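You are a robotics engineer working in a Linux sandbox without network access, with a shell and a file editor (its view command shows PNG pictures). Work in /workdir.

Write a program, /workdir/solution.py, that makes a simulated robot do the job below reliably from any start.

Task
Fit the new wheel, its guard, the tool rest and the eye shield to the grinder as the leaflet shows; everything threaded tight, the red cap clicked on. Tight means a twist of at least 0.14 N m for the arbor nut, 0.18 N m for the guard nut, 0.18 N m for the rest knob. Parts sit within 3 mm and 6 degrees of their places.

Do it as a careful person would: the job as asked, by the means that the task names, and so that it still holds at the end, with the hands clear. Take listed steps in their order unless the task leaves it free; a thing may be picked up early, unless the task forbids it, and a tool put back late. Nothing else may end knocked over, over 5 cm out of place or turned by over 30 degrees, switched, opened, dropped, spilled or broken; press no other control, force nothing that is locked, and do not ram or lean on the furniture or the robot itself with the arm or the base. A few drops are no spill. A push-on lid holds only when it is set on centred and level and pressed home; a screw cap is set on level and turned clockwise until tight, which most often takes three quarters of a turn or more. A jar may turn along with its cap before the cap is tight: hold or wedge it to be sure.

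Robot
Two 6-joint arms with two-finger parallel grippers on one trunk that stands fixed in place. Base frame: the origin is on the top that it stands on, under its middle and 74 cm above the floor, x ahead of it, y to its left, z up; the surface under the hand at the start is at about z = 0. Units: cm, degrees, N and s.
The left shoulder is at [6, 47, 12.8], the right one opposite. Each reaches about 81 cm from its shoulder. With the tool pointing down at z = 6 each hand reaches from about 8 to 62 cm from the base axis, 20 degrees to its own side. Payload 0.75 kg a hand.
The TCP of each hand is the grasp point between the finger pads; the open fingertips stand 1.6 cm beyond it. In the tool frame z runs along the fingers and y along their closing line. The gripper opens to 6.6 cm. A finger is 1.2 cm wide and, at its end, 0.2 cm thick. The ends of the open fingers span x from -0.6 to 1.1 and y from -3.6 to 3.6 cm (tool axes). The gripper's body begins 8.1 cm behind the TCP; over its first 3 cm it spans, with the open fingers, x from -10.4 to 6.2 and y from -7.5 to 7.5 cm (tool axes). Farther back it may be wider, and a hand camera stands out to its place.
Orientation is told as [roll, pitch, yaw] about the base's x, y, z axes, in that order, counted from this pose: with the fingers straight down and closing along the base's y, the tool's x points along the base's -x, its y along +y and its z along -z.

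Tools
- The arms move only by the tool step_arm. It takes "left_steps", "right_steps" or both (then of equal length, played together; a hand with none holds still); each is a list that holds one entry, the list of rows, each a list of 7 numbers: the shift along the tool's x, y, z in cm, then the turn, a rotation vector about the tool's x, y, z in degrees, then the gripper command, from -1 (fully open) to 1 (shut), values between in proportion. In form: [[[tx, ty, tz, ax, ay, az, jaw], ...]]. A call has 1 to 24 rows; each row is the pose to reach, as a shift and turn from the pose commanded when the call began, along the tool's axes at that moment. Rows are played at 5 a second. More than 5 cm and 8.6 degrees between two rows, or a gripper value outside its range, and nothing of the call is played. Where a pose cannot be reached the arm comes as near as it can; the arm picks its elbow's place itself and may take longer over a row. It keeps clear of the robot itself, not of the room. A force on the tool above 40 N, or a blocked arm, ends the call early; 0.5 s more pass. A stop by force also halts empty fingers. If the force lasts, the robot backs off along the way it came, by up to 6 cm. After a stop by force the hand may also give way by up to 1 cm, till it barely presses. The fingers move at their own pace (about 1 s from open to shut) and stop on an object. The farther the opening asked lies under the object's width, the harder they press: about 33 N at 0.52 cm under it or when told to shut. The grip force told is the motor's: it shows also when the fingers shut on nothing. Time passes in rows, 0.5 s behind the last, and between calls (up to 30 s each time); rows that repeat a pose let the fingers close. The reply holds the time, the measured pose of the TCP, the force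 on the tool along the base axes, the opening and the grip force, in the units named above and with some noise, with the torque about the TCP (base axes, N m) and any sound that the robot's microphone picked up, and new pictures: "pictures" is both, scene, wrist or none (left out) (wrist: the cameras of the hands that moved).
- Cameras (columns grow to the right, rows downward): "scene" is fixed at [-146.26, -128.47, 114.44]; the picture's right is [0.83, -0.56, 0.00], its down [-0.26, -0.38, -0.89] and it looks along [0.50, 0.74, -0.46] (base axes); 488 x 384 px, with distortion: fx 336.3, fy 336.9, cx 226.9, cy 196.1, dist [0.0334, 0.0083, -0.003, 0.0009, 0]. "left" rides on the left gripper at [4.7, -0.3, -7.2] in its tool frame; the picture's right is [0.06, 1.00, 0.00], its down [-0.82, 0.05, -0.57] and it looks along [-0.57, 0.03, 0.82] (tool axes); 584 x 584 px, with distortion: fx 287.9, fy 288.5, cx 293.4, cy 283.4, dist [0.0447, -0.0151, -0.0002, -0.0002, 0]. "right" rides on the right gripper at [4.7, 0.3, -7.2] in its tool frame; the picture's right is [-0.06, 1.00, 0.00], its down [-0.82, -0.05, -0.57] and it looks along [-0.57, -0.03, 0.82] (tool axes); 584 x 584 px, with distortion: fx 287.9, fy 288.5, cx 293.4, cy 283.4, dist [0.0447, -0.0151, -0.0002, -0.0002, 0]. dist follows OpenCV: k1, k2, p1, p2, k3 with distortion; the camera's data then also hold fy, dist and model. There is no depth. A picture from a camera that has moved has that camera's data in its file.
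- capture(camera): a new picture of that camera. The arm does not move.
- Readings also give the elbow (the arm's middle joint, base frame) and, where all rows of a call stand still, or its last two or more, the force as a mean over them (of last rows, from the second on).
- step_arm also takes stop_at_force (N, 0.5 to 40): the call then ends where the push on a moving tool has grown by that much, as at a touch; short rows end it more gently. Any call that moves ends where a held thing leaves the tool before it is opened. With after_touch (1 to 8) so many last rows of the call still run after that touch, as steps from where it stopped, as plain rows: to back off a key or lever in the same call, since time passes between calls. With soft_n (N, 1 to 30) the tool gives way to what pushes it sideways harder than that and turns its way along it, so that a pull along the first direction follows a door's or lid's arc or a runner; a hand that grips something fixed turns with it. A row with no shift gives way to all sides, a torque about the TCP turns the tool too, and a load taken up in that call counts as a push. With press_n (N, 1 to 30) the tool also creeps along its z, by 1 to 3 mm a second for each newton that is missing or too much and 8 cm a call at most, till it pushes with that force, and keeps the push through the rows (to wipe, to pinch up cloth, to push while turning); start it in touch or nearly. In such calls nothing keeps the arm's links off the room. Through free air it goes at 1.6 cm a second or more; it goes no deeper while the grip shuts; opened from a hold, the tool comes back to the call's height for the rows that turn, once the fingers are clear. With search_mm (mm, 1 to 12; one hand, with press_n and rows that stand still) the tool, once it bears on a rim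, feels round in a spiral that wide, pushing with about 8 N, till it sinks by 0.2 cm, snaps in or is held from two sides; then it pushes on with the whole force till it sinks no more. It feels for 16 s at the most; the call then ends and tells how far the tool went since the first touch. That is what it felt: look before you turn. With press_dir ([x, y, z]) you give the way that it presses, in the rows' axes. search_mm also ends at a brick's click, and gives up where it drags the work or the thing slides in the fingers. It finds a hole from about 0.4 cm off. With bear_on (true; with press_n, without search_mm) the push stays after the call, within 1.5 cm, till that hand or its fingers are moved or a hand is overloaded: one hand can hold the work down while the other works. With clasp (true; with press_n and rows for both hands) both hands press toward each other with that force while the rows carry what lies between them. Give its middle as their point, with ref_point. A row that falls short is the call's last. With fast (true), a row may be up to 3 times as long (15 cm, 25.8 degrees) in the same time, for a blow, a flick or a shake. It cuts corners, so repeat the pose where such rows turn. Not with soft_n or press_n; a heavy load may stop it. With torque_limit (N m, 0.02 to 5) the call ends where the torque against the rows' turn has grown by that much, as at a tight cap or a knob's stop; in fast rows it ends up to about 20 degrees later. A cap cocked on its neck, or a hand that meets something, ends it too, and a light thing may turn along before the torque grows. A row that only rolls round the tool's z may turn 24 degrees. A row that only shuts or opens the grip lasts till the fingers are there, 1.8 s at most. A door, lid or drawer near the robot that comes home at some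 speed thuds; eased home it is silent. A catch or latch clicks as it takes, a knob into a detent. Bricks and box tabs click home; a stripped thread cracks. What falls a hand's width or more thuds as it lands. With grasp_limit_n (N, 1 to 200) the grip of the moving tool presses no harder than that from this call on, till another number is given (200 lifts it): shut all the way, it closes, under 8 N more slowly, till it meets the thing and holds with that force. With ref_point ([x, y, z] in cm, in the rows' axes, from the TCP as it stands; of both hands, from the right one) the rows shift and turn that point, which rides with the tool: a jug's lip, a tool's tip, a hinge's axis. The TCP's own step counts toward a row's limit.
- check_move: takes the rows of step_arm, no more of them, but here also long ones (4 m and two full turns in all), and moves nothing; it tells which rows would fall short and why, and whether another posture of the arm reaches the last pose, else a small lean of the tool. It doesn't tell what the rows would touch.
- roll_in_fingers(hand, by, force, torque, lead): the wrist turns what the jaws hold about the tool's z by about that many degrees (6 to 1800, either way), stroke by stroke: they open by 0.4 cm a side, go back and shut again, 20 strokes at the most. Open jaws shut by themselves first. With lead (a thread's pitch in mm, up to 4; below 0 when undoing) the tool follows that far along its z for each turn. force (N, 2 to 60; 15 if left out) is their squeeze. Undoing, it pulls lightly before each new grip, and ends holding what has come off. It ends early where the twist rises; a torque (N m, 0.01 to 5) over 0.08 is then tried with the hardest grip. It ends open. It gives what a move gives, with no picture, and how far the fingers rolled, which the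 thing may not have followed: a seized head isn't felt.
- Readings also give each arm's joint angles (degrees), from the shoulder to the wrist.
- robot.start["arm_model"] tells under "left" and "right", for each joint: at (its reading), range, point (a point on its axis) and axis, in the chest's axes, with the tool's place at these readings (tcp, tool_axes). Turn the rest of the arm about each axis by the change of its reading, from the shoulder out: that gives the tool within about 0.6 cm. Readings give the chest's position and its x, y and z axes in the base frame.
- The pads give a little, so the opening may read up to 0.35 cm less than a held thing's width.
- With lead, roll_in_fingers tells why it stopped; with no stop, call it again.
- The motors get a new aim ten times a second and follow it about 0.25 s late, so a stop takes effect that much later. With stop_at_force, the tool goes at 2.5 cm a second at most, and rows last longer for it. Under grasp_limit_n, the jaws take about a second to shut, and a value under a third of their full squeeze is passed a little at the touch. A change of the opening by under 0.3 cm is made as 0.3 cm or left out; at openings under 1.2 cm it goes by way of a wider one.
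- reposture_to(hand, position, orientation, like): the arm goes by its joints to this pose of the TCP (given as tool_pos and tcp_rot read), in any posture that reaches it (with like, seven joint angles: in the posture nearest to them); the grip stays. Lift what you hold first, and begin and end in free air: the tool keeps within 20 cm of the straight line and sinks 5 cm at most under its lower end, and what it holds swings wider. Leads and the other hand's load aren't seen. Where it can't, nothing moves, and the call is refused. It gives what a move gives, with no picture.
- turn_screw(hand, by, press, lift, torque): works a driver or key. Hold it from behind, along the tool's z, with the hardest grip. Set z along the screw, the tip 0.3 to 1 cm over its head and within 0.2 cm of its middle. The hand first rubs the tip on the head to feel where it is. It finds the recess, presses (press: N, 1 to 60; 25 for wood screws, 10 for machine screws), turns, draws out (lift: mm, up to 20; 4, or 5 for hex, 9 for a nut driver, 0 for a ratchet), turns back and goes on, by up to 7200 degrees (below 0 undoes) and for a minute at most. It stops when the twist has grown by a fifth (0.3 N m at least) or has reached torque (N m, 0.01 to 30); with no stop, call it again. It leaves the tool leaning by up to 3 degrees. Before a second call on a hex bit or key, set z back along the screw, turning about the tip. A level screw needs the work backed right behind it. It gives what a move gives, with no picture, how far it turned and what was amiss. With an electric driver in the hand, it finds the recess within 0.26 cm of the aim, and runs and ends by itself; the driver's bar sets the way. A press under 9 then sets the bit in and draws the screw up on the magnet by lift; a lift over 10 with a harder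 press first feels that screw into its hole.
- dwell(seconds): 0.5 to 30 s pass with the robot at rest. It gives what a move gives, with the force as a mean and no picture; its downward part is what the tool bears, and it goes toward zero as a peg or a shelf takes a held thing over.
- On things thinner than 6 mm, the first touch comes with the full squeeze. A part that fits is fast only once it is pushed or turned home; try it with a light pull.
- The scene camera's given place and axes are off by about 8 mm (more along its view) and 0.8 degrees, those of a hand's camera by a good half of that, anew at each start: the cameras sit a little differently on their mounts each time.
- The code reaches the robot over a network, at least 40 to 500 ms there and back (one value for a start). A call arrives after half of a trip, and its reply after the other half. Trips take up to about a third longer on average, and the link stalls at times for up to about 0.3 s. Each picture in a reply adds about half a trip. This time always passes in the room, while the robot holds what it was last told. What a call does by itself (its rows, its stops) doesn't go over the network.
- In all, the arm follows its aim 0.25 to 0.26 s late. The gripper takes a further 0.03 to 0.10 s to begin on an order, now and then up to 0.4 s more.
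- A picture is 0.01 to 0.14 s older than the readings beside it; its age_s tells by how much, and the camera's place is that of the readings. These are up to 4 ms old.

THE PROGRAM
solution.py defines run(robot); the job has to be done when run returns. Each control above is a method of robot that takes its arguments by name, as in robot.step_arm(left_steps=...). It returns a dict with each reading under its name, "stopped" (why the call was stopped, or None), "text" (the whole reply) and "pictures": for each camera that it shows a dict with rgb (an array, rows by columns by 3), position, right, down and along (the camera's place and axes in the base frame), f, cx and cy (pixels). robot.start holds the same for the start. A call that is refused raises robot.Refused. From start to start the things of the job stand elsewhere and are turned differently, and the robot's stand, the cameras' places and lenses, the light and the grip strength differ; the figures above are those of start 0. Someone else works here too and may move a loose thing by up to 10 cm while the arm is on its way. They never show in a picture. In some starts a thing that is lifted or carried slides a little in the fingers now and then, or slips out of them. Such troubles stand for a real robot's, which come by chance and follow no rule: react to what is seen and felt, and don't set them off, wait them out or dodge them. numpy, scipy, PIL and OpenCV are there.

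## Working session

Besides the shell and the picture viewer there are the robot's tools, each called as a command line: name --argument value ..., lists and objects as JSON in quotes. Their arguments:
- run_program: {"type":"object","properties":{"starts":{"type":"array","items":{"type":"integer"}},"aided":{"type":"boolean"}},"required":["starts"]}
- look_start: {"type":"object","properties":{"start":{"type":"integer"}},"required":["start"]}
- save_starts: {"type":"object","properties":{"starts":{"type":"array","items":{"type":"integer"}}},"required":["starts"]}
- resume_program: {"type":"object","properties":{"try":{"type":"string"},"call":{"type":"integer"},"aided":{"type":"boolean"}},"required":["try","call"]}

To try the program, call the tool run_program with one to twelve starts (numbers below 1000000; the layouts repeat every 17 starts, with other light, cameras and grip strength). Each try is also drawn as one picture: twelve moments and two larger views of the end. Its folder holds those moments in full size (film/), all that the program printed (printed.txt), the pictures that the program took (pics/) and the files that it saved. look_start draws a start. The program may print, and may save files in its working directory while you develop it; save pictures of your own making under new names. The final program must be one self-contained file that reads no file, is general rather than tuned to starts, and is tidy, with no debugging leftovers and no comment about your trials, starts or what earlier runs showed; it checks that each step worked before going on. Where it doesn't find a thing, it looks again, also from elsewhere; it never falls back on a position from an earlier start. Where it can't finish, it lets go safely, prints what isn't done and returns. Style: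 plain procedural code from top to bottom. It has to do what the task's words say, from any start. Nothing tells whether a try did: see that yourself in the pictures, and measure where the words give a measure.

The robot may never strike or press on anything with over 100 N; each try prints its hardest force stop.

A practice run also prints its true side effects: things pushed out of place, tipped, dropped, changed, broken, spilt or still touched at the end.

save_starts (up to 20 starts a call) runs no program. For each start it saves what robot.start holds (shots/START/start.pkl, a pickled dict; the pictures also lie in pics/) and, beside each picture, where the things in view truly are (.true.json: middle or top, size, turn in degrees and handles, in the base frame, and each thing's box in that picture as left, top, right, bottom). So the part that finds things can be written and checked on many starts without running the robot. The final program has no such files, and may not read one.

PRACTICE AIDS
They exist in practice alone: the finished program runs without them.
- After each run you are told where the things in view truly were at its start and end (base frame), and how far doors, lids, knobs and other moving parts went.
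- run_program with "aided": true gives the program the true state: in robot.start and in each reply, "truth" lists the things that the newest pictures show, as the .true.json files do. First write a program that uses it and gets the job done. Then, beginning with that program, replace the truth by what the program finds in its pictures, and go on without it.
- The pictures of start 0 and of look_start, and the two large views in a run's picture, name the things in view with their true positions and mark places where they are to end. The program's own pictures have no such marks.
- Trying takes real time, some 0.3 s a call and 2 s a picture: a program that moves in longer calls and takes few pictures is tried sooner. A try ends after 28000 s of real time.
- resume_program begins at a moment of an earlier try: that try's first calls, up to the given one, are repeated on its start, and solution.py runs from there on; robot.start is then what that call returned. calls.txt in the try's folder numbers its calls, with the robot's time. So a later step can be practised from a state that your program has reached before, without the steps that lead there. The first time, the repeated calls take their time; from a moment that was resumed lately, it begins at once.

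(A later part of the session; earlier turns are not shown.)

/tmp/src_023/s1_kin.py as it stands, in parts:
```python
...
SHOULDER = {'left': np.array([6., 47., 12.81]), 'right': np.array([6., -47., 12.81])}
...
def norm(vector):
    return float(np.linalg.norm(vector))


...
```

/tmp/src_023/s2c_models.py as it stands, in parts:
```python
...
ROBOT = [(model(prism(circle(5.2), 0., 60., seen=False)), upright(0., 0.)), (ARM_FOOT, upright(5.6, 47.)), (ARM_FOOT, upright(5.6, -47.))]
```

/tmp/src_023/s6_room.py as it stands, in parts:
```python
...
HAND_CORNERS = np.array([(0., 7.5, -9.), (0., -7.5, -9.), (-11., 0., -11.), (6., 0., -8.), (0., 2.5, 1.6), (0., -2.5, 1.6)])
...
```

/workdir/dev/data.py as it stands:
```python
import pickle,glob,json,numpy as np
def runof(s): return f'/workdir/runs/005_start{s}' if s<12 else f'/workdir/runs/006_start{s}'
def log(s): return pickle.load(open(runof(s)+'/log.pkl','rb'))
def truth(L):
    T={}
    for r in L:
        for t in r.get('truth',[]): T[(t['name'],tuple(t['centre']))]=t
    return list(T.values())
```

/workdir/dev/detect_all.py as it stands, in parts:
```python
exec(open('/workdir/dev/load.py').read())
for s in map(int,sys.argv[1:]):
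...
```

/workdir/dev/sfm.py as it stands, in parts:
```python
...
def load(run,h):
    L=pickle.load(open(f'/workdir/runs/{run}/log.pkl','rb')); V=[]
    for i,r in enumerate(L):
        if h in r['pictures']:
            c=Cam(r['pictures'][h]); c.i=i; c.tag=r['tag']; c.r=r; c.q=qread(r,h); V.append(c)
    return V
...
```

```bash
cd /workdir; cat src/s5b_fallen.py src/s2b_hand.py; sed -n 1,120p src/s1_kin.py
```

```text
# ----------------------------------------------------------------------------- finding a part that has fallen

REVERSIBLE = ('bearing', 'collar', 'flange', 'bush', 'wheel', 'sleeve')


def rests_of(kind):
    """The poses in which a part can lie on the table, its centre of weight over the origin."""
    shape, repeats = SHAPES[kind], LOOKS[kind][1]
    centre, faces, rests, downs = weight_centre(shape), ConvexHull(corners_of(*shape['solids'])).equations, [], []
    heights = -(faces[:, :3] @ centre + faces[:, 3])
    for index in np.argsort(heights)[:(heights < heights.min() + 2.5).sum()]:
        down, height = faces[index, :3], heights[index]
        same = any(abs(down[2] - before[2]) < .1 if repeats != 1 else down @ before > .96 for before in downs)
        if (faces[:, :3] @ (centre + height * down) + faces[:, 3]).max() < (.05 if kind == 'knob' else .003) and not same and not (kind in REVERSIBLE and down[2] > .9):
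            downs.append(down)
            axes = rot_y(math.degrees(math.acos(np.clip(-down[2], -1, 1)))) @ rot_z(-heading(down))
            rests.append((height * UP - axes @ centre, axes))
    return rests


def ways_about(kind, pose, shift, rise, lean, turn):
    """The steps by which a part that lies somewhere may be off, turning about its centre of weight."""
    lever = -pose[1] @ weight_centre(SHAPES[kind])
    return np.vstack([np.diag([shift, shift, rise, 0., 0., 0.])[:3], [np.r_[np.radians(np.cross(axis, lever)), axis] for axis in np.diag([lean, lean, turn])]])


def fit_lying(views, kind, pose, others, sizes):
    """Fits a part that may lean otherwise than at pose, in rounds of the given sizes (1: by some ten degrees)."""
    shape, turn = SHAPES[kind], 8. * (LOOKS[kind][1] > 0 or is_aslant(pose))
    for size in sizes:
        ways = ways_about(kind, pose, .6 * size, (1. if kind in WIDE else .2) * size, 10. * size, turn)
        pose = home_in(sights_of(views, [(shape, pose)], others, 5. if kind in WIDE else 2.5), pose, ways)
    return refine(sights_of(views, [(shape, pose)], others, 2.), pose, ways, (2.5, 1.5))[0]


def fit_finely(views, kind, pose, others):
    """Fits a part once more, allowing each camera to stand a little off its place. Returns its score and pose."""
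    shape, views, free = SHAPES[kind], [dict(view) for view in views], 1. * (lean_of(pose) > 0)
    ways = ways_about(kind, pose, .1, .1 * free, 3. * free, 4. * (LOOKS[kind][1] > 0 or is_aslant(pose)))
    for reach in (.3, .1):
        for view in views:
            sights, across = sights_of([view], [(shape, pose)], others, 2.), np.linalg.svd([pose[0] - view['pose'][0]])[2][1:]
            steps = np.c_[step_grid((reach, .05), (reach, .05))[:, :2] @ across, np.zeros((round(40 * reach + 1) ** 2, 3))]
            view['pose'] = shifted(view['pose'], pose[0] - search(sights, pose, steps)[0])
        pose, agreement, _ = refine(sights_of(views, [(shape, pose)], others, 2.), pose, ways, (2., 1.5))
    corners = pose[0] + corners_of(*shape['solids']) @ pose[1].T
    afloat = min(corners[:, 2].min(), distance_to(others, corners).min()) * (kind not in WIDE)
    return agreement * doubt(views, kind, pose, others) - max(0., -.3 - corners[:, 2].min(), .4 * (afloat - .3) * max(free, .35)) - .02 * free, pose


def roughly_best(views, kind, poses, others, steps, count):
    """The poses that fit best, each after the best of some steps."""
    rough = []
    for pose in poses:
        scores = edge_scores(sights_of(views, [(SHAPES[kind], pose)], others, 4.), pose, steps, 1.5)
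        rough.append((scores.max(), moved(pose, steps[scores.argmax()])))
    return [pose for _, pose in sorted(rough, key=lambda entry: -entry[0])[:count]]


def find_fallen(views, kind, others, low, high, expected):
    """Fits of a part that may lie on the table in any way, the best first: (score, pose). Leaning as in the expected pose is taken as likeliest."""
    masks, found = [clear_pixels(view, others) for view in views], []
    fits = [pose for _, _, pose in sorted(candidates(views, masks, kind, others, low, high, 8), key=lambda entry: -entry[0])[:4]]
    for rest in rests_of(kind) + [upright(0., 0., 1.5)] * (kind in WIDE):
        aslant = is_aslant(rest)
        steps = step_grid((1., .2), (1., .2), None, None, None, (7., 7.) if LOOKS[kind][1] or aslant else None)
        poses = [start for pose in proposals(views, masks, kind, rest, low, high, 60 if aslant else 8) for start in starting_turns(kind, pose)[:1 if aslant else 3]]
        for start in roughly_best(views, kind, poses, others, steps, 6 if aslant else 3):
            near = best_views(views, (SHAPES[kind], start), others, 4)
            if len(near) > 1:
                pose = fit_lying(near, kind, start, others, (1., .6, .25) if kind in WIDE else (.5,))
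                fits += [pose] * int(lean_of(pose) > (0. if kind in WIDE else LEVEL))
    for rank, pose in enumerate(fits):
        near = best_views(views, (SHAPES[kind], pose), others, 4)
        if near and not overlap(kind, pose, others, 1.) and all(norm(pose_error(pose, before) / (.2, .2, .2, 4., 4., 4.)) > 1 for before in fits[:rank]):
            score, pose = fit_finely(near, kind, pose, others)
            found.append((score * (1 - .15 * (len(near) < min(2, len(views)))) + .04 * (pose[1][:, 2] @ expected[1][:, 2] > .7), pose))
    return sorted(found, key=lambda entry: -entry[0])


def perch_score(views, known, kind, pose, others, likely=False):
    """How well those edges of a part agree that don't run along the known ones (a tree of pixels for each view), if it can lie so.

    Unless the pose is a likely one, enough of them have to show in two views.
    """
    thing, sights = (SHAPES[kind], pose), []
    for (view, points, tangents), tree in zip(sights_of(views, [thing], others, 2.), known):
        new = tree.query(project(view, points))[0] > 2.
        sights.append((view, points[new], tangents[new]))
    counts = sorted(len(sight[1]) for sight in sights)
    shown = sum(counts) / (1 + sum(len(sight[1]) for sight in sights_of(views, [thing], [], 2.)))
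    gap = distance_to(others, pose[0] + SHAPES[kind]['edges'][::3, :3] @ pose[1].T).min()
    agreement = refine(sights, pose, np.full(6, .01), (1.5,))[1] * min(1., max(likely, min(shown / .5, counts[-2:][0] / 25)))
    return agreement * doubt(views, kind, pose, others) - .4 * max(0., abs(gap) - .3) - .002 * min(lean_of(pose), 20.)


def find_perched(views, kind, others, seat, tip):
    """Fits of a part that may lie anywhere on top of the grinder, or hang on its pin between the tip and its seat; the best first."""
    heights, repeats, perches = np.arange(17.7, 12.4, -.1), LOOKS[kind][1], []
    for spot in np.r_[scene['grinder'][0][:2], 0.] + level_grid((-10., -10.), (10.1, 10.1), 2., 0.).reshape(-1, 3):
        solid = distance_to(assembly(), spot + (heights[:, None] - .05) * UP) < 0
        perches += [spot + heights[solid.argmax()] * UP] * int(solid.any())
    hanging = [start for height in np.arange(seat[0][2], tip + .3, .5) for start in starting_turns(kind, at_height(seat, height))]
    starts = roughly_best(views, kind, hanging, others, step_grid((.2, .1), (.2, .1), (.2, .2)), 3)
    for rest in rests_of(kind):
        yaws = np.arange(0., 360., 20.) if is_aslant(rest) else np.arange(0., 360. / repeats, 15.) if repeats else (0.,)
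        steps = step_grid((1., .2), (1., .2), (.6, .3), None, None, (6., 6.) if len(yaws) > 1 else None)
        starts += roughly_best(views, kind, [compose(upright(*perch, yaw), rest) for perch in perches for yaw in yaws], [], steps, 8)
    known = [KDTree(project(view, points)) for view, points, _ in sights_of(views, assembly(), [], 2.)]
    fits = [fit_lying(views, kind, start, others, sizes) for start in starts for sizes in ((.2,), (1., .4))]
    found = [(perch_score(views, known, kind, pose, others) + .05 * (norm((pose[0] - seat[0])[:2]) < .4 and lean_of(pose) < 20.), pose) for pose in fits]
    seated = refine(sights_of(views, [(SHAPES[kind], seat)], others, 1.5), seat, [.03, .03, .08, .3, .3, 0.], (2., 1.5))[0]
    return sorted(found + [(perch_score(views, known, kind, seated, others, True) - .04, seated)], key=lambda entry: -entry[0])


def right_way_up(views, kind, pose, others):
    """The pose, with an arbor nut that lies flat turned as it is: if its underside is up, the boss there shows as a dark ring round the hole."""
    if kind != 'arbor nut' or is_aslant(pose):
        return pose
    flat, dips = upright(*(pose[0] + .6 * (pose[1][:, 2] - UP))), []
    for view in best_views(views, (SHAPES[kind], flat), others, 3):
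        top = fit_standing([view], kind, flat, others, .4)[0][0] + 1.1 * UP
        side = heading(view['pose'][0] - top)
        spokes = np.array([rot_z(side + angle)[:, 0] for angle in np.arange(-70., 71., 7.)])
        shades = sample(view['rgb'], project(view, top + np.arange(.7, 1.4, .05)[:, None, None] * spokes)).mean((1, 2)) + 1.
        dips.append(1 - (shades / np.minimum(np.maximum.accumulate(shades), np.maximum.accumulate(shades[::-1])[::-1])).min())
    return (flat[0] + 1.2 * UP, rot_x(180.)) if dips and np.median(dips) > .09 else flat


# ----------------------------------------------------------------------------- shape of the hand

# Sections of a finger along the tool's z: z, far x, near x, inner y, outer y (from half the opening).
FINGER = np.array([[1.56, -.14, .9, 0., .02], [.5, -.52, 1.14, .1, .41], [-.6, -.91, 1.36, .21, .89], [-1.8, -1.33, 1.6, .33, 1.42],
                   [-3., -1.75, 1.84, .44, 1.95], [-4.2, -2.18, 2.16, .56, 2.31], [-5.4, -2.6, 2.55, .68, 2.7], [-8.1, -2., 2., .8, 2.75]])
FINGER_CORNERS = np.array([[[x, y, z] for x, y in ((far, inner), (near, inner), (near, outer), (far, outer))] for z, far, near, inner, outer in FINGER])
FINGER_FACES = np.unique(ConvexHull(FINGER_CORNERS.reshape(-1, 3)).equations.round(4), axis=0)
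FINGERTIP = np.array([.38, 0., 1.56])


def behind_fingers(view, points, margin=.1):
    """Which points the view's own fingers hide."""
    origin, axes = view['tool']
    hidden = np.zeros(len(points), bool)
    for side in (-1, 1):
        ends = (np.vstack([points, view['pose'][0]]) - origin) @ axes * (1, side, 1) - (0, view['opening'] / 2, 0)
        outside = ends @ FINGER_FACES[:, :3].T + FINGER_FACES[:, 3] - margin
        start, change = outside[:-1], outside[-1] - outside[:-1] + 1e-9
        enters, leaves = np.where(change < 0, -start / change, 0).max(1), np.where(change > 0, -start / change, 1).min(1)
        hidden |= np.maximum(enters, 0) < np.minimum(leaves, 1)
    return hidden
"""Fits wheel, guard, tool rest and eye shield to a bench grinder with two arms.

The arms first look the bench over and calibrate themselves on what they see. Then each part of
the leaflet is found, picked up, measured in the fingers, set on its pin and checked in place.
Lengths are in cm, angles in degrees. A pose is a pair (position, rotation matrix) in the base frame.
"""
import functools
import math
import re

import cv2
import numpy as np
from scipy.spatial import ConvexHull, KDTree
from scipy.spatial.transform import Rotation

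cv2.setNumThreads(1)

# ----------------------------------------------------------------------------- geometry of the arms

HANDS = ('left', 'right')
SHOULDER = {'left': np.array([6., 47., 12.81]), 'right': np.array([6., -47., 12.81])}
ELBOW_OFFSET, UPPER_ARM, FOREARM, HAND_LENGTH = 5.955, 30., 30., 19.98
JOINT_MIN = np.array([-175., -104., 2., -175., -105., -175.])
JOINT_MAX = np.array([175., 70., 178., 175., 126., 175.])
TOOL_DOWN = np.diag([-1., 1., -1.])
WRIST_TO_TOOL = np.array([[0., 0., 1.], [0., 1., 0.], [-1., 0., 0.]])
UP = np.array([0., 0., 1.])
OPEN = 6.6

# Joint offsets (6), shift (3) and turn (3) of the camera on its mount, per arm; found anew in each run.
calibration = {hand: np.zeros(12) for hand in HANDS}


def rot_x(angle):
    c, s = math.cos(math.radians(angle)), math.sin(math.radians(angle))
    return np.array([[1., 0., 0.], [0., c, -s], [0., s, c]])


def rot_y(angle):
    c, s = math.cos(math.radians(angle)), math.sin(math.radians(angle))
    return np.array([[c, 0., s], [0., 1., 0.], [-s, 0., c]])


def rot_z(angle):
    c, s = math.cos(math.radians(angle)), math.sin(math.radians(angle))
    return np.array([[c, -s, 0.], [s, c, 0.], [0., 0., 1.]])


def rot_vec(vector):
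    return cv2.Rodrigues(np.radians(np.asarray(vector, float)))[0]


def vec_of(rotation):
    return Rotation.from_matrix(rotation).as_rotvec(degrees=True)


def wrap(angle):
    return (angle + 180.) % 360. - 180.


def heading(vector):
    return math.degrees(math.atan2(vector[1], vector[0]))


def norm(vector):
    return float(np.linalg.norm(vector))


def compose(a, b):
    return a[0] + a[1] @ b[0], a[1] @ b[1]


def invert(a):
    return -a[1].T @ a[0], a[1].T


def shifted(pose, by):
    return pose[0] + np.asarray(by, float), pose[1]


def at_height(pose, height):
    return np.r_[pose[0][:2], height], pose[1]


def upright(x, y, z=0., yaw=0.):
    return np.array([x, y, z], float), rot_z(yaw)


def yaw_of(pose):
    return heading(pose[1][:, 0])


def lean_of(pose):
    return math.degrees(math.acos(max(-1., min(1., pose[1][2, 2]))))


def tool_axes(azimuth, tilt):
    """Fingers closing level, leaning from straight down by tilt toward the azimuth."""
    return rot_z(azimuth) @ rot_y(-tilt) @ TOOL_DOWN


def arm_points(hand, q):
    """Elbow, wrist and tool pose for the six joint angles."""
    waist = rot_z(q[0])
    elbow = SHOULDER[hand] + waist @ rot_y(q[1]) @ (ELBOW_OFFSET, 0., UPPER_ARM)
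    forearm = waist @ rot_y(q[1] + q[2] - 90.)
    wrist = elbow + FOREARM * forearm[:, 0]
    axes = forearm @ rot_x(q[3]) @ rot_y(q[4]) @ rot_x(q[5]) @ WRIST_TO_TOOL
    return elbow, wrist, (wrist + HAND_LENGTH * axes[:, 2], axes)


def forward(hand, q):
    return arm_points(hand, q)[2]


def inverse(hand, pose):
    """Joint angles for a tool pose, elbow up and wrist unflipped; None if it is too far."""
    wrist = pose[0] - HAND_LENGTH * pose[1][:, 2] - SHOULDER[hand]
    upper = math.hypot(ELBOW_OFFSET, UPPER_ARM)
    cosine = (wrist @ wrist - upper ** 2 - FOREARM ** 2) / (2 * upper * FOREARM)
```

```bash
cd /workdir; cat src/s8_survey.py; cat dev/dbg.py; cat dev/load.py dev/ed.py; cat /tmp/exp.py
```

```text
# ----------------------------------------------------------------------------- looking the bench over

# Poses of the left hand (place, azimuth, tilt) and its opening; the right hand mirrors them half a round later.
SURVEY = [((44., 22., 27.), -80., 20., OPEN), ((35., 14., 27.), -45., 15., OPEN), ((30., 18., 28.), 10., 10., 0.), ((18., 14., 28.), -70., 5., OPEN),
          ((14., 22., 28.), 0., 0., OPEN), ((18., 26., 28.), -130., 5., OPEN), ((30., 34., 29.), -75., 10., 0.), ((30., 36., 29.), 55., 10., 3.3),
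          ((30., 47., 31.), 0., 0., OPEN), ((20., 66., 28.), 35., -5., OPEN), ((42., 58., 29.), 20., 5., OPEN), ((42., 36., 29.), -10., 0., OPEN)]
PARKED = (24., 44., 31.), -10., 0.
WANTED = [step[0] for step in STEPS] + ['peg board']
# Places that the grinder, the arms' feet or distance may keep from the survey.
CORNERS = [(55., 0.), (6., 22.), (6., -22.), (54., -30.), (54., 30.), (20., -64.), (42., -62.), (26., 48.)]


def sided(hand, place, azimuth, tilt):
    side = 1. if hand == 'left' else -1.
    return np.array(place) * (1., side, 1.), tool_axes(side * azimuth, tilt)


def survey(robot):
    views = []
    for index in range(len(SURVEY)):
        commands = {}
        for hand, stop in (('left', SURVEY[index]), ('right', SURVEY[index - 6])):
            arms[hand]['asked'] = stop[3]
            commands[hand] = commands_for(hand, paced(hand, [joints(hand), inverse(hand, sided(hand, *stop[:3]))]))
            commands[hand] += commands[hand][-1:]
        reply = play(robot, commands, pictures='wrist')
        views += [look(robot, hand, reply) for hand in HANDS]
    return views


def find_grinder(views):
    masks, found = [clear_pixels(view, ROBOT) for view in views], [(.38, None)]
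    for pose in proposals(views, masks, 'grinder', upright(0., 0.), BENCH_LOW + (20., 0.), BENCH_HIGH, 8):
        near = best_views(views, (GRINDER, pose), [], 6)
        found.append(fit_standing(near, 'grinder', pose, [])[::-1])
    return max(found, key=lambda entry: entry[0])[1]


def learn_scene(views):
    """Finds what stands on the bench. Returns whether the grinder is among it."""
    keepviews('survey', views)  # DBG
    learn_table_tone(views)
    scene['grinder'] = find_grinder(views)
    if scene['grinder'] is None:
        return False
    scene['fixed'] = ROBOT + [(GRINDER, scene['grinder']), (OTHER_JOB, scene['grinder'])]
    board = find_leaflet(views, [clear_pixels(view, things()) for view in views], things())
    if board is not None:
        scene['fixed'] += [(LEAFLET, board), (LEAFLET_FOOT, upright(*board[0][:2], 0., yaw_of(board)))]
    scene['loose'] = find_parts(views, WANTED, things())
    return True


def park(robot, hand):
    pose = sided(hand, *PARKED)
    if not arms[hand]['part']:
        arms[hand]['asked'] = OPEN
    return norm(tool_pose(hand)[0] - pose[0]) < 4 or travel(robot, hand, pose) is not None


def viewpoints(hand, target, tilts, distances):
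    """Tool poses within reach from which the hand's camera looks at the target: (strain, azimuth, tilt, distance, pose, the camera's place)."""
    mount = camera_mount(hand, calibration[hand])
    for azimuth, tilt, distance in ((a, t, d) for a in np.arange(-180., 180., 15.) for t in tilts for d in distances):
        axes = tool_axes(azimuth, tilt)
        eye = target - distance * axes @ mount[1][:, 2]
        pose = eye - axes @ mount[0], axes
        if strain(hand, pose) < math.inf:
            yield strain(hand, pose), azimuth, tilt, distance, pose, eye


def look_around(robot, spot, close=False, height=1.):
    """Views from up to three sides: of the table round a spot, or close ones of what lies there, also at a height."""
    target, views, taken = np.r_[spot[:2], height], [], []
    patch = target + level_grid((-8., -8.), (8.1, 8.1), 4., 0.).reshape(-1, 3) * (.15 if close else 1.)
    distances = (26., 30.) if height > 1. else (17., 22., 30.) if close else (30., 38.)
    options = [(cost / 4 + distance / (12 if close else 30) + abs(tilt - (5. if close else -10.)) / 40 + 3 * hidden_by(things(), patch, eye).mean(), azimuth, hand, pose)
               for hand in HANDS for cost, azimuth, tilt, distance, pose, eye in viewpoints(hand, target, (-10., 5., 20.), distances)]
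    for _, azimuth, hand, pose in sorted(options, key=lambda option: option[0]):
        if len(views) < 3 and all(abs(wrap(azimuth - before)) > 50 for before in taken) and clearance(hand_balls(OPEN, 3), [pose], things())[0] > 1.7:
            taken.append(azimuth)
            park(robot, other(hand))
            arms[hand]['asked'] = OPEN
            reply = travel(robot, hand, pose, still=2, pictures='wrist')
            views += [look(robot, hand, reply)] if reply else []
    return views


def middle_of(kind, pose):
    return pose[0] + pose[1] @ weight_centre(SHAPES[kind])


def look_closely(robot, kind, score, pose, expected):
    """Looks at what seems to be a part from close by, to tell how it lies. Returns whether it is the part."""
    if kind not in WIDE or score < .62:
        spot = middle_of(kind, pose)
        scene['loose'].append({'kind': kind, 'pose': pose})
        views = look_around(robot, spot, kind not in WIDE)
        scene['loose'].pop()
        found = find_fallen(views, kind, things(), spot[:2] - 7., spot[:2] + 7., expected)
        searched(kind, spot, views, found, expected)  # DBG
        score, pose = found[0] if found and (found[0][0] > FOUND or score < .68) else (score, pose)
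        pose = right_way_up(views, kind, pose, things())
    if score > FOUND:
        scene['loose'].append({'kind': kind, 'pose': pose, 'checked': True})
    return score > FOUND


def likeliest(kind, found, count):
    """The best of the fits, one for each place."""
    chosen = []
    for score, pose in found:
        if score > .36 and all(norm(middle_of(kind, pose) - middle_of(kind, before)) > 5. for _, before in chosen):
            chosen.append((score, pose))
    return chosen[:count]


def search_near(robot, kind, expected):
    """Looks for a part round the pose in which it was last. Returns whether it is found."""
    views = look_around(robot, expected[0])
    found = find_fallen(views, kind, things(), expected[0][:2] - 22., expected[0][:2] + 22., expected)
    searched(kind, expected[0], views, found, expected)  # DBG
    return any(look_closely(robot, kind, score, pose, expected) for score, pose in likeliest(kind, found, 2))


def search_bench(robot, kind):
    """Looks the whole bench over again for a part, then closely at what resembles it and into the corners. Returns whether it is found."""
    if not all([park(robot, hand) for hand in HANDS]):
        return False
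    views = survey(robot)
    found = find_fallen(views, kind, things(), BENCH_LOW, BENCH_HIGH, upright(0., 0.))
    searched(kind, np.zeros(3), views, found, upright(0., 0.))  # DBG
    return (any(look_closely(robot, kind, score, pose, upright(0., 0.)) for score, pose in likeliest(kind, found, 3))
            or any(search_near(robot, kind, upright(*spot)) for spot in CORNERS))


import pickle,time,os
np.set_printoptions(precision=2,suppress=True,linewidth=200)
OUT=open('out.txt','w'); CALLS=[]; T0=time.time()
def say(*a): print(len(CALLS),*a,file=OUT,flush=True)
class Spy:
    def __init__(s,r): s.r=r; s.start=r.start; s.Refused=r.Refused; s.last=r.start
    def __getattr__(s,n):
        f=getattr(s.r,n)
        def g(**k):
            r=f(**k); CALLS.append((n,{a:b for a,b in k.items() if not a.endswith('_steps')},[h for h in HANDS if h+'_steps' in k],{h:arms[h]['command'] for h in HANDS},{a:b for a,b in r.items() if a not in('pictures','text')}))
            if 'time' in r and n!='capture': s.last=r
            odd={a:r[a] for a in r if not a.startswith(('left_','right_','chest')) and 'joints allow' not in a and a not in('text','truth','pictures','time','stops so far') and r[a] is not None}
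            if odd and n!='capture': say('  !',n,odd.get('stopped') or odd)
            return r
        return g
def dump(name='state'):
    strip=lambda T:[(('GRINDER' if m is GRINDER else 'LEAFLET' if m is LEAFLET else 'OTHER_JOB' if m is OTHER_JOB else 'LEAFLET_FOOT'),p) for m,p in T[3:]]
    pickle.dump(dict(cal=calibration,scene={**scene,'fixed':strip(scene['fixed'])},arms=arms,tone=table_tone,n=len(CALLS)),open(name+'.pkl','wb'))
def restore(f):
    d=pickle.load(open(f,'rb')); calibration.update(d['cal']); table_tone.update(d['tone']); [arms[h].update(d['arms'][h]) for h in HANDS]; scene.update(d['scene']); scene['fixed']=ROBOT+[(globals()[n],p) for n,p in d['scene']['fixed']]
def savecalls(): pickle.dump(CALLS,open('calls.pkl','wb'))
def shot(name,view,T,others=(),k=1.5):
    im=cv2.resize(view['rgb'][...,::-1],None,fx=k,fy=k,interpolation=cv2.INTER_CUBIC); im=(255*(im/255.)**.75).astype(np.uint8)
    for t,col in T:
        for p in (project(view,visible_edges(view,t,[x for u,_ in T if u is not t for x in u]+list(others))[0])+.5)*k-.5: cv2.circle(im,(int(p[0]*16),int(p[1]*16)),8,col,-1,cv2.LINE_AA,4)
    cv2.imwrite(name+'.jpg',im[::-1,::-1],[1,88])
def keepviews(name,views,**k): pickle.dump(dict(views=views,**k),open(name+'.pkl','wb'))
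NAME={'guard back':'guard back','shaft collar':'collar','wheel flange':'flange','wheel bush':'bush','new grinding wheel':'wheel','guard sleeve':'sleeve','guard hood':'hood','tool rest':'tool rest','spark guard':'spark guard','eye shield':'eye shield','arbor nut':'arbor nut','guard nut':'guard nut','peg board':'peg board','post cap':'cap','rest knob':'knob','motor bearing':'bearing','wheel block':'block'}
def pp(pose,rel=None):
    if rel is not None: return f"{pose[0]-rel[0]} rot {vec_of(pose[1]@rel[1].T).round(1)}"
    return f"{pose[0]} l{lean_of(pose):.1f} y{yaw_of(pose):.0f}"
def truth(kind,near=None):
    T=[t for t in (CALLS[-1][4].get('truth') or []) if NAME.get(t['name'])==kind]
    if near is not None: T=sorted(T,key=lambda t:norm(np.array(t['centre'])-near))[:1]
    return 'true '+' '.join(f"{t['centre'][:2]} z{t['foot_top_z'][0]} y{t['yaw']:.0f} t{t['tilt']}" for t in T)
def forces(h):
    r=[c[4] for c in CALLS if 'time' in c[4] and h+'_wrist_force' in c[4]][-1]; return f"F {np.array(r[h+'_wrist_force'])} T {np.array(r[h+'_ft_torque'])} w {r[h+'_gripper_width']} g {r[h+'_finger_force']}"
def shots(name,views,hand,thing=None):
    thing=thing or (SHAPES[arms[hand]['part']['kind']],held_pose(hand))
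    keepviews(f'{name}{len(CALLS):03d}',views,pose=thing[1],arms=arms,cal=calibration,fitted=scene['fitted'],grinder=scene['grinder'],kind=[k for k in SHAPES if SHAPES[k] is thing[0]][0])

def started(robot):
    W=list(WANTED); [W.remove(p['kind']) for p in scene['loose'] if p['kind'] in W]; say('missing',W,round(time.time()-T0))
    dump()
def finished(i): say('STEP',i,STEPS[i][0],round(time.time()-T0)); dump(f'after{i}'); savecalls()
def searched(kind,spot,views,found,expected):
    say('search',kind,spot,len(views),[(round(float(s),2),pp(p)) for s,p in found[:3]],truth(kind,found[0][1][0] if found else spot))
    keepviews(f'search{len(CALLS):03d}',views,kind=kind,spot=spot,found=found[:3],expected=expected,truth=[t for c in CALLS[-6:] for t in c[4].get('truth') or [] if NAME.get(t['name'])==kind]); dump(f'scene{len(CALLS):03d}')
import sys,glob,pickle,time
sys.path.insert(0,'/workdir/dev')
for _f in sorted(glob.glob('/workdir/src/[st]*.py')): exec(compile(open(_f).read(),_f,'exec'))
np.set_printoptions(precision=2,suppress=True,linewidth=200)
from data import log as loadlog, runof
from mont import mont
TRUTH=pickle.load(open('/workdir/dev/truth.pkl','rb'))
def views_of(L,tags=None):
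    V=[]; last=None
    for i,r in enumerate(L):
        if 'left_joint angles' in r: last=r
        for h in HANDS:
            if h in r['pictures'] and (tags is None or r['tag'] in tags):
                v=make_view(h,read_joints(last,h),float(last[h+'_gripper_width']),r['pictures'][h]); v['tag']=r['tag']; v['i']=i; V.append(v)
    return V
def bgr(v): return v['rgb'][...,::-1].copy()
def usecal(s): calibration.update(pickle.load(open(f'/workdir/dev/cal{s}.pkl','rb')))
def zoom(v,box,k,gamma=.6,grid=20,draw=None):
    im=bgr(v) if isinstance(v,dict) else v
    x0,y0,x1,y1=[int(b) for b in box]
    im=cv2.warpAffine(im,np.float32([[k,0,-x0*k+(k-1)/2],[0,k,-y0*k+(k-1)/2]]),(int((x1-x0)*k),int((y1-y0)*k)),flags=cv2.INTER_CUBIC)
    im=(255*(im/255.)**gamma).astype(np.uint8)
    f=lambda p:(np.asarray(p,float)-[x0,y0])*k+(k-1)/2
    if grid:
        for x in range(-(-x0//grid)*grid,x1,grid):
            for y in range(-(-y0//grid)*grid,y1,grid): cv2.circle(im,tuple(int(round(c)) for c in f((x,y))),1,(0,255,0),-1)
            cv2.putText(im,str(x),(int(f((x,0))[0])-12,10),0,.35,(0,255,0),1)
        for y in range(-(-y0//grid)*grid,y1,grid): cv2.putText(im,str(y),(0,int(f((0,y))[1])+4),0,.35,(0,255,0),1)
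    for pts,col in draw or []:
        for p in f(np.reshape(pts,(-1,2))):
            if 0<=p[0]<im.shape[1]-1 and 0<=p[1]<im.shape[0]-1: cv2.circle(im,(int(p[0]*16),int(p[1]*16)),10,col,-1,cv2.LINE_AA,4)
    return im
def tri(obs):
    A=np.zeros((3,3)); b=np.zeros(3)
    for v,uv in obs:
        d=v['pose'][1]@local_rays(v,[uv])[0]; d/=norm(d); P=np.eye(3)-np.outer(d,d); A+=P; b+=P@v['pose'][0]
    X=np.linalg.solve(A,b); return X,np.array([norm(project(v,X)-uv) for v,uv in obs]).round(1)
def overlay(v,things,box=None,k=2,others=(),gamma=.7,grid=0,spacing=3,size=None):
    p,t=visible_edges(v,things,others,spacing); px=project(v,p)
    if box is None:
        if not len(px): px=np.array([[292.,292]])
        c=(px.min(0)+px.max(0))/2; r=(px.max(0)-px.min(0)).max()/2*1.15+6; box=(c[0]-r,c[1]-r,c[0]+r,c[1]+r)
    if size: k=size/(int(box[2])-int(box[0]))
    im=zoom(v,box,k,gamma,grid,[(px,(0,255,0))])
    return im
def parfit(build,p0,views,free=None,viewspread=None,iters=(3,2,1.5,1.5,1.5),sd=.15,others=()):
    """build(p)->things; fits dict p (keys in free) with optional per-view camera corrections"""
    p=dict(p0); keys=list(free or p)
    def allpts(p): 
        T=build(p); return np.vstack([o+m['edges'][:,:3]@R.T for m,(o,R) in T]),T
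    from scipy.spatial import cKDTree
    for reach in iters:
        P,T=allpts(p); D=[]
        for k in keys:
            for e in (1e-5,-1e-5,1e-7):
                Q,_=allpts({**p,k:p[k]+e})
                if Q.shape==P.shape: D.append((Q-P)/e); break
            else: D.append(np.zeros_like(P)); print('topology',k)
        D=np.stack(D,-1); tree=cKDTree(P); n=len(keys); N=n+6*len(views); rows=[]
        for i,v in enumerate(views):
            pts,tg=visible_edges(v,T,others,2.5)
            if not len(pts): continue
            px,nr=edge_normals(v,pts,tg); S=np.einsum('ni,nik->nk',nr,pixel_slopes(v,pts,v['pose'][0])); J=np.zeros((len(pts),N))
            J[:,:n]=np.einsum('ni,nik->nk',S[:,:3],D[tree.query(pts)[1]]); J[:,n+6*i:n+6*i+6]=-S
            rows.append((J,*edge_peaks(v,px,nr,reach+1)))
        J,O,W=[np.vstack(c) for c in zip(*rows)]
        pri=np.r_[[sd*(20 if k.startswith(('yaw','a_')) else 1) for k in keys],np.tile(viewspread if viewspread is not None else [1e-4]*6,len(views))]
        so=np.r_[np.zeros(n),np.concatenate([pose_error(v['pose'],v.setdefault('pose0',v['pose'])) for v in views])]; x=np.zeros(N)
        for blur in np.maximum(np.array([.6,.6,.45,.45,.35,.35])*reach,.6):
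            m=O-(J@x)[:,None]; sh=W*np.exp(-.5*(m/blur)**2); ag=sh.max(1).mean(); sh/=sh.sum(1,keepdims=True)+.25
            A=J.T@(J*sh.sum(1)[:,None])/(2*blur)**2+np.diag(1/pri**2); x+=np.linalg.solve(A,J.T@(sh*m).sum(1)/(2*blur)**2-(so+x)/pri**2)
        for i,k in enumerate(keys): p[k]+=x[i]
        for i,v in enumerate(views): v['pose']=moved(v['pose'],x[n+6*i:n+6*i+6])
    s=np.sqrt(np.diag(np.linalg.inv(A)))
    print('agree',round(ag,3),' '.join(f'{k}={p[k]:.2f}'+(f'(?{s[i]:.2f})' if s[i]>.04 and not k.startswith(('yaw','a_')) else '') for i,k in enumerate(keys)))
    return p
NAME={'guard back':'guard back','shaft collar':'collar','wheel flange':'flange','wheel bush':'bush','new grinding wheel':'wheel','guard sleeve':'sleeve','guard hood':'hood','tool rest':'tool rest','spark guard':'spark guard','eye shield':'eye shield','arbor nut':'arbor nut','guard nut':'guard nut','peg board':'peg board','post cap':'cap','rest knob':'knob','motor bearing':'bearing','wheel block':'block'}
def true_parts(T):
    out=[]
    for t in T:
        n=NAME.get(t['name'])
        if n:
            m=SHAPES[n]; R=rot_z(t['yaw']+90); c=(m['low']+m['high'])/2
            out.append((n,(np.array([*(np.array(t['centre'])-R@c)[:2],t['foot_top_z'][0]]),R)))
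    return out
import os
ALIGN=pickle.load(open('/workdir/dev/align.pkl','rb')) if os.path.exists('/workdir/dev/align.pkl') else {}
GP=pickle.load(open('/workdir/dev/gp.pkl','rb')); LP=pickle.load(open('/workdir/dev/lp.pkl','rb'))
def aligned(s): return [(n,compose(ALIGN[s],p)) for n,p in true_parts(TRUTH[s])]
import json
def restore(f):
    d=pickle.load(open(f,'rb')); calibration.update(d['cal']); table_tone.update(d['tone']); arms.update(d['arms']); scene.update(d['scene']); scene['fixed']=ROBOT+[(globals()[n],p) for n,p in d['scene']['fixed']]
def picview(run,name,reply):
    j=json.load(open(f'/workdir/runs/{run}/pics/{name}.json')); j['rgb']=cv2.imread(f'/workdir/runs/{run}/pics/{name}.png')[...,::-1].copy(); h=name.split('_')[1]
    return make_view(h,read_joints(reply,h),float(reply[h+'_gripper_width']),j)
def say(*a): print(*a)
def keepviews(*a,**k): pass
def shots(*a,**k): pass
def truth(*a): return ''
def forces(*a): return ''
LADDER=False; CALLS=[]
def pp(pose,rel=None):
    if rel is not None: return f'{pose[0]-rel[0]} rot {vec_of(pose[1]@rel[1].T).round(1)}'
    return f'{pose[0]} l{lean_of(pose):.1f} y{yaw_of(pose):.0f}'
def searched(*a): pass
def sub(p,*pairs):
    p='/workdir/'+p; s=open(p).read()
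    for a,b in zip(pairs[::2],pairs[1::2]):
        assert s.count(a)==1,(p,a,s.count(a))
        s=s.replace(a,b)
    open(p,'w').write(s)
def between(p,a,b,new):
    p='/workdir/'+p; s=open(p).read(); i=s.index(a); j=s.index(b,i) if b else len(s); open(p,'w').write(s[:i]+new+s[j:])

def run(robot):
    import pickle
    note(robot.start)
    for hand in HANDS: settle_command(robot, hand)
    hand='right'; origin,axes=arms[hand]['command']
    rng=np.random.default_rng(1); out=[]
    while len(out)<700:
        r=rng.uniform(8.5,16.); h=rng.uniform(-10,110); z=rng.choice([.3,.3,1.5,2.8,4.]); az=h+rng.uniform(-150,150)*rng.choice([.4,1]); tilt=rng.uniform(-45,40)
        ax=tool_axes(az,tilt); tip=SHOULDER[hand]*(1,1,0)+rot_z(h)@(r,0,0)+z*UP
        pose=(tip-ax@FINGERTIP,ax); q=inverse(hand,pose)
        if q is None or q[2]>165 or q[4]<10 or q[4]>118 or abs(q[5])>160 or abs(q[3])>100 or q[1]<-95: continue
        P=pose[0]-SHOULDER[hand]+HAND_CORNERS@pose[1].T
        if min(math.hypot(x,y)+max(0,zz-8) for x,y,zz in P)<8.5: continue
        out_way=rot_z(h)[:,0]
        rows=[shifted(pose,14*out_way+15*UP),shifted(pose,10*out_way),pose]
        steps=[[[*map(float,(p[0]-origin)@axes),*map(float,vec_of(axes.T@p[1])),0.] for p in rows]]
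        try: t=robot.check_move(right_steps=steps)['text']
        except robot.Refused as e: t='REF '+str(e)
        out.append((pose,q,r,h,z,az,tilt,t))
        if len(out)<12: print(t)
    pickle.dump(out,open('exp.pkl','wb'))
```

```bash
cd /workdir; cat > /tmp/a.py <<'E'
exec(open('/workdir/dev/load.py').read())
rows=pickle.load(open('/tmp/rows.pkl','rb'))
print(len(rows)); print(rows[0])
E=pickle.load(open(glob.glob('/workdir/runs/024_*/exp.pkl')[0],'rb'))
import collections
print(collections.Counter(re.sub(r'[-\d.]+','N',e[-1])[:260] for e in E).most_common(8))
print([ (s['low'],s['high'],p[0]) for s,p in ROBOT])
E
OMP_NUM_THREADS=1 python /tmp/a.py; grep -n "ROBOT" src/s2c_models.py
```

```text
674
((array([  2.21, -34.71,   1.66]), array([[ 0.88, -0.38,  0.29],
       [-0.36, -0.93, -0.12],
       [ 0.32,  0.  , -0.95]])), array([123.36, -15.01, 154.25, -12.41,  56.79, -26.26]), 12.338662185251925, 104.05564355911224, np.float64(0.3), np.float64(53.83793365646926), -18.494326579108737, 3.7)
[('every row is in reach', 272), ("right hand would fall short: row N (row N: the arm would meet the robot's body; short by N cm and N degrees; no clear posture reaches the last pose from here)", 246), ("right hand would fall short: row N (row N: the arm would meet the robot's body; short by N cm and N degrees; no clear posture reaches the last pose from here; it does with the tool turned by [N, N, N] degrees about the base axes)", 156), ('right hand would fall short: row N, N, N (row N: joint N at its end (N is at the shoulder); short by N cm and N degrees; no clear posture reaches the last pose from here; it does with the tool turned by [N, N, N] degrees about the base axes)', 10), ('right hand would fall short: row N, N, N (row N: joint N at its end (N is at the shoulder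); short by N cm and N degrees; no clear posture reaches the last pose from here)', 10), ('right hand would fall short: row N, N, N (row N: joint N at its end (N is at the shoulder); short by N cm and N degrees; another posture of the arm reaches the last pose)', 5), ("right hand would fall short: row N (row N: the arm would meet the robot's body; short by N cm and N degrees; another posture of the arm reaches the last pose)", 1)]
[(array([-5.2, -5.2,  0. ]), array([ 5.2,  5.2, 60. ]), array([0., 0., 0.])), (array([-19.  , -10.53,   0.  ]), array([10.53, 10.53, 17.  ]), array([ 5.6, 47. ,  0. ])), (array([-19.  , -10.53,   0.  ]), array([10.53, 10.53, 17.  ]), array([  5.6, -47. ,   0. ]))]
78:ROBOT = [(model(prism(circle(5.2), 0., 60., seen=False)), upright(0., 0.)), (ARM_FOOT, upright(5.6, 47.)), (ARM_FOOT, upright(5.6, -47.))]
```

```bash
cd /workdir; cat > /tmp/a.py <<'E'
exec(open('/workdir/dev/load.py').read())
from scipy.optimize import differential_evolution
rows=pickle.load(open('/tmp/rows.pkl','rb'))
O=np.array([r[0][0] for r in rows])-SHOULDER['right']*(1,1,0); A=np.array([r[0][1] for r in rows]); S=np.array([r[-1] for r in rows]); Q=np.array([r[1] for r in rows])
bad=S>0
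print(bad.mean())
def dist(p,c,H):
    P=O+A@p; return np.hypot(np.hypot(P[:,0]-c[0],P[:,1]-c[1]),np.maximum(0,P[:,2]-H))
def boxd(p,lo,hi):
    P=O+A@p; return np.linalg.norm(np.maximum(0,np.maximum(lo-P,P-hi)),axis=1)
def score(d): return np.mean(np.log1p(np.exp(np.clip(np.where(bad,d,-d)*2,-30,30))))
for n in (1,2,3):
    def f(x,ret=False):
        d=np.min([dist(x[3+4*i:6+4*i]*(1,s,1),x[:2],x[2])-x[6+4*i] for i in range(n) for s in (1,-1)],0)
        return d if ret else score(d)
    r=differential_evolution(f,[(-8,5),(-5,5),(0,25)]+[(-12,8),(0,8),(-22,2),(5,20)]*n,seed=0,maxiter=300,popsize=12,tol=1e-3)
    d=f(r.x,True); print(n,r.fun,((d<0)==bad).mean(),r.x)
E
OMP_NUM_THREADS=1 python /tmp/a.py
```

```text
0.5964391691394659
1 0.19091809894721676 0.9169139465875371 [ 0.03 -0.49  6.16 -0.14  3.65 -4.42 14.7 ]
2 0.1539773292160907 0.9391691394658753 [  0.08  -0.45   6.54  -0.01   3.77  -1.19  12.88  -0.09   5.69 -10.82  16.43]
3 0.14670159109574324 0.9480712166172107 [  0.09  -0.44   7.54   0.08   6.39  -9.42  14.96   0.14   3.83  -1.07  12.69   8.     1.16 -20.16  16.01]
```

```bash
cd /workdir; cat >> /tmp/a.py <<'E'
E
cat > /tmp/b.py <<'E'
src=open('/tmp/a.py').read().split('for n in')[0]; exec(src)
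def room(balls,H=6.5,c=(0,-.45)):
    return np.min([dist(np.array(b[:3])*(1,s,1),c,H)-b[3] for b in balls for s in (1,-1)],0)
for name,d in (('2',room([(0,3.8,-1.2,12.9),(0,5.7,-10.8,16.4)])),('2c',room([(0,3.8,-1.2,12.5),(0,5.7,-10.8,16.)],c=(0,0))),('3',room([(0,3.8,-1.1,12.7),(0,6.4,-9.4,15),(8,1.2,-20,16)],7.5)),
      ('old',np.array([min(math.hypot(x,y)+max(0.,z-12.81-8.) for x,y,z in (o+HAND_CORNERS@a.T)) for o,a in zip(O,A)])-12.5)):
    print(name)
    for lo in np.arange(-1.5,3.1,.5):
        m=(d>=lo)&(d<lo+.5); print(' ',lo,m.sum(),bad[m].mean().round(2) if m.any() else '',np.sort(S[m])[::-1][:6])
print(np.unique(np.round(S,1))[:30])
E
OMP_NUM_THREADS=1 python /tmp/b.py; grep -n "=====.*sleeve\|would meet" runs/023_start10{09,00}/out.txt | head -20
```

```text
0.5964391691394659
2
  -1.5 46 0.98 [2.8 2.7 2.3 2.3 2.2 2.2]
  -1.0 64 0.92 [2.4 2.3 2.2 2.  2.  2. ]
  -0.5 46 0.67 [1.9 1.7 1.7 1.7 1.6 1.6]
  0.0 43 0.3 [1.6 0.9 0.8 0.6 0.6 0.6]
  0.5 35 0.06 [1.4 0.4 0.  0.  0.  0. ]
  1.0 47 0.02 [0.4 0.  0.  0.  0.  0. ]
  1.5 38 0.0 [0. 0. 0. 0. 0. 0.]
  2.0 25 0.0 [0. 0. 0. 0. 0. 0.]
  2.5 25 0.0 [0. 0. 0. 0. 0. 0.]
  3.0 24 0.0 [0. 0. 0. 0. 0. 0.]
2c
  -1.5 45 0.98 [3.  3.  2.8 2.7 2.5 2.4]
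  -1.0 56 0.91 [2.4 2.3 2.2 2.2 2.  2. ]
  -0.5 60 0.78 [2.  1.9 1.9 1.9 1.8 1.7]
  0.0 38 0.42 [1.7 1.4 1.3 1.1 1.  0.9]
  0.5 41 0.17 [1.6 1.4 0.6 0.6 0.4 0.4]
  1.0 45 0.02 [0.4 0.  0.  0.  0.  0. ]
  1.5 40 0.0 [0. 0. 0. 0. 0. 0.]
  2.0 30 0.0 [0. 0. 0. 0. 0. 0.]
  2.5 21 0.0 [0. 0. 0. 0. 0. 0.]
  3.0 26 0.0 [0. 0. 0. 0. 0. 0.]
3
  -1.5 50 0.96 [3.  3.  2.8 2.4 2.3 2.3]
  -1.0 55 0.98 [2.4 2.3 2.2 2.2 2.  2. ]
  -0.5 49 0.76 [2.  1.9 1.7 1.7 1.7 1.6]
  0.0 46 0.35 [1.4 1.3 1.1 0.9 0.8 0.8]
  0.5 36 0.14 [0.6 0.6 0.4 0.4 0.3 0. ]
  1.0 41 0.02 [0.4 0.  0.  0.  0.  0. ]
  1.5 43 0.0 [0. 0. 0. 0. 0. 0.]
  2.0 30 0.0 [0. 0. 0. 0. 0. 0.]
  2.5 17 0.0 [0. 0. 0. 0. 0. 0.]
  3.0 26 0.0 [0. 0. 0. 0. 0. 0.]
old
  -1.5 48 0.6 [2.7 2.7 2.5 2.3 2.2 2.2]
  -1.0 54 0.48 [2.7 2.3 1.9 1.9 1.8 1.8]
  -0.5 46 0.39 [2.3 1.8 1.7 1.7 1.5 1.5]
  0.0 38 0.24 [1.3 1.3 1.  0.6 0.6 0.6]
  0.5 33 0.09 [1.1 1.  0.6 0.  0.  0. ]
  1.0 36 0.0 [0. 0. 0. 0. 0. 0.]
  1.5 23 0.0 [0. 0. 0. 0. 0. 0.]
  2.0 14 0.0 [0. 0. 0. 0. 0. 0.]
  2.5 7 0.0 [0. 0. 0. 0. 0. 0.]
  3.0 5 0.0 [0. 0. 0. 0. 0.]
[0.  0.3 0.4 0.5 0.6 0.7 0.8 0.9 1.  1.1 1.2 1.3 1.4 1.5 1.6 1.7 1.8 1.9 2.  2.1 2.2 2.3 2.4 2.5 2.6 2.7 2.8 2.9 3.  3.1]
runs/023_start1009/out.txt:198:216 ===== sleeve 1.43 left 30.0 [ 12.8 -12.3  -0. ] l0.0 y-132  1119 81
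runs/023_start1009/out.txt:219:236 ===== sleeve 2.51 right 40.0 [ 36.52 -46.15  -0.  ] l0.0 y84  1180 83
runs/023_start1009/out.txt:239:256 ===== sleeve 6.2 right -30.0 [ 15.91 -39.5    0.  ] l0.0 y24  1241 88
runs/023_start1009/out.txt:242:261   ! step_arm {'right hand out of reach, approached as far as the arm can': "row 4 (row 4: the arm would meet the robot's body; short by 0.5 cm and 0.0 degrees)"}
runs/023_start1009/out.txt:243:262   ! step_arm {'right hand out of reach, approached as far as the arm can': "row 3 (row 3: the arm would meet the robot's body; short by 0.3 cm and 0.0 degrees)"}
runs/023_start1000/out.txt:210:264 ===== sleeve 0.96 right 20.0 [ 27.77 -26.94  -0.  ] l0.0 y-0  1418 106
runs/023_start1000/out.txt:303:357 ===== sleeve 0.96 right 20.0 [ 28.93 -35.1   -0.  ] l0.0 y0  1701 113
runs/023_start1000/out.txt:404:457 ===== sleeve 0.96 right 20.0 [17.98  0.27  0.  ] l0.0 y36  2007 121
runs/023_start1000/out.txt:480:525 ===== sleeve 0.96 right 20.0 [18.12  0.24  0.  ] l0.0 y36  2218 127
runs/023_start1000/out.txt:484:539 ===== sleeve 1.11 right 20.0 [24.03  8.12  0.  ] l0.0 y12  2275 131
runs/023_start1000/out.txt:561:610 ===== sleeve 1.12 right 20.0 [24.23  8.15  0.  ] l0.0 y12  2549 137
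runs/023_start1000/out.txt:653:699 ===== sleeve 1.12 right 20.0 [24.08  8.19  0.  ] l0.0 y12  2847 143
runs/023_start1000/out.txt:720:754 ===== sleeve 1.11 right 20.0 [24.06  8.12  0.  ] l0.0 y12  3022 149
runs/023_start1000/out.txt:804:832 ===== sleeve 1.13 right 20.0 [24.14  8.22  0.  ] l0.0 y12  3274 154
runs/023_start1000/out.txt:895:921 ===== sleeve 1.1 right 20.0 [24.02  8.11  0.  ] l0.0 y12  3539 161
runs/023_start1000/out.txt:977:997 ===== sleeve 1.13 right 20.0 [24.17  8.26  0.  ] l0.0 y12  3763 166
runs/023_start1000/out.txt:1059:1073 ===== sleeve 1.11 right 20.0 [24.07  8.14  0.  ] l0.0 y12  4081 173
```

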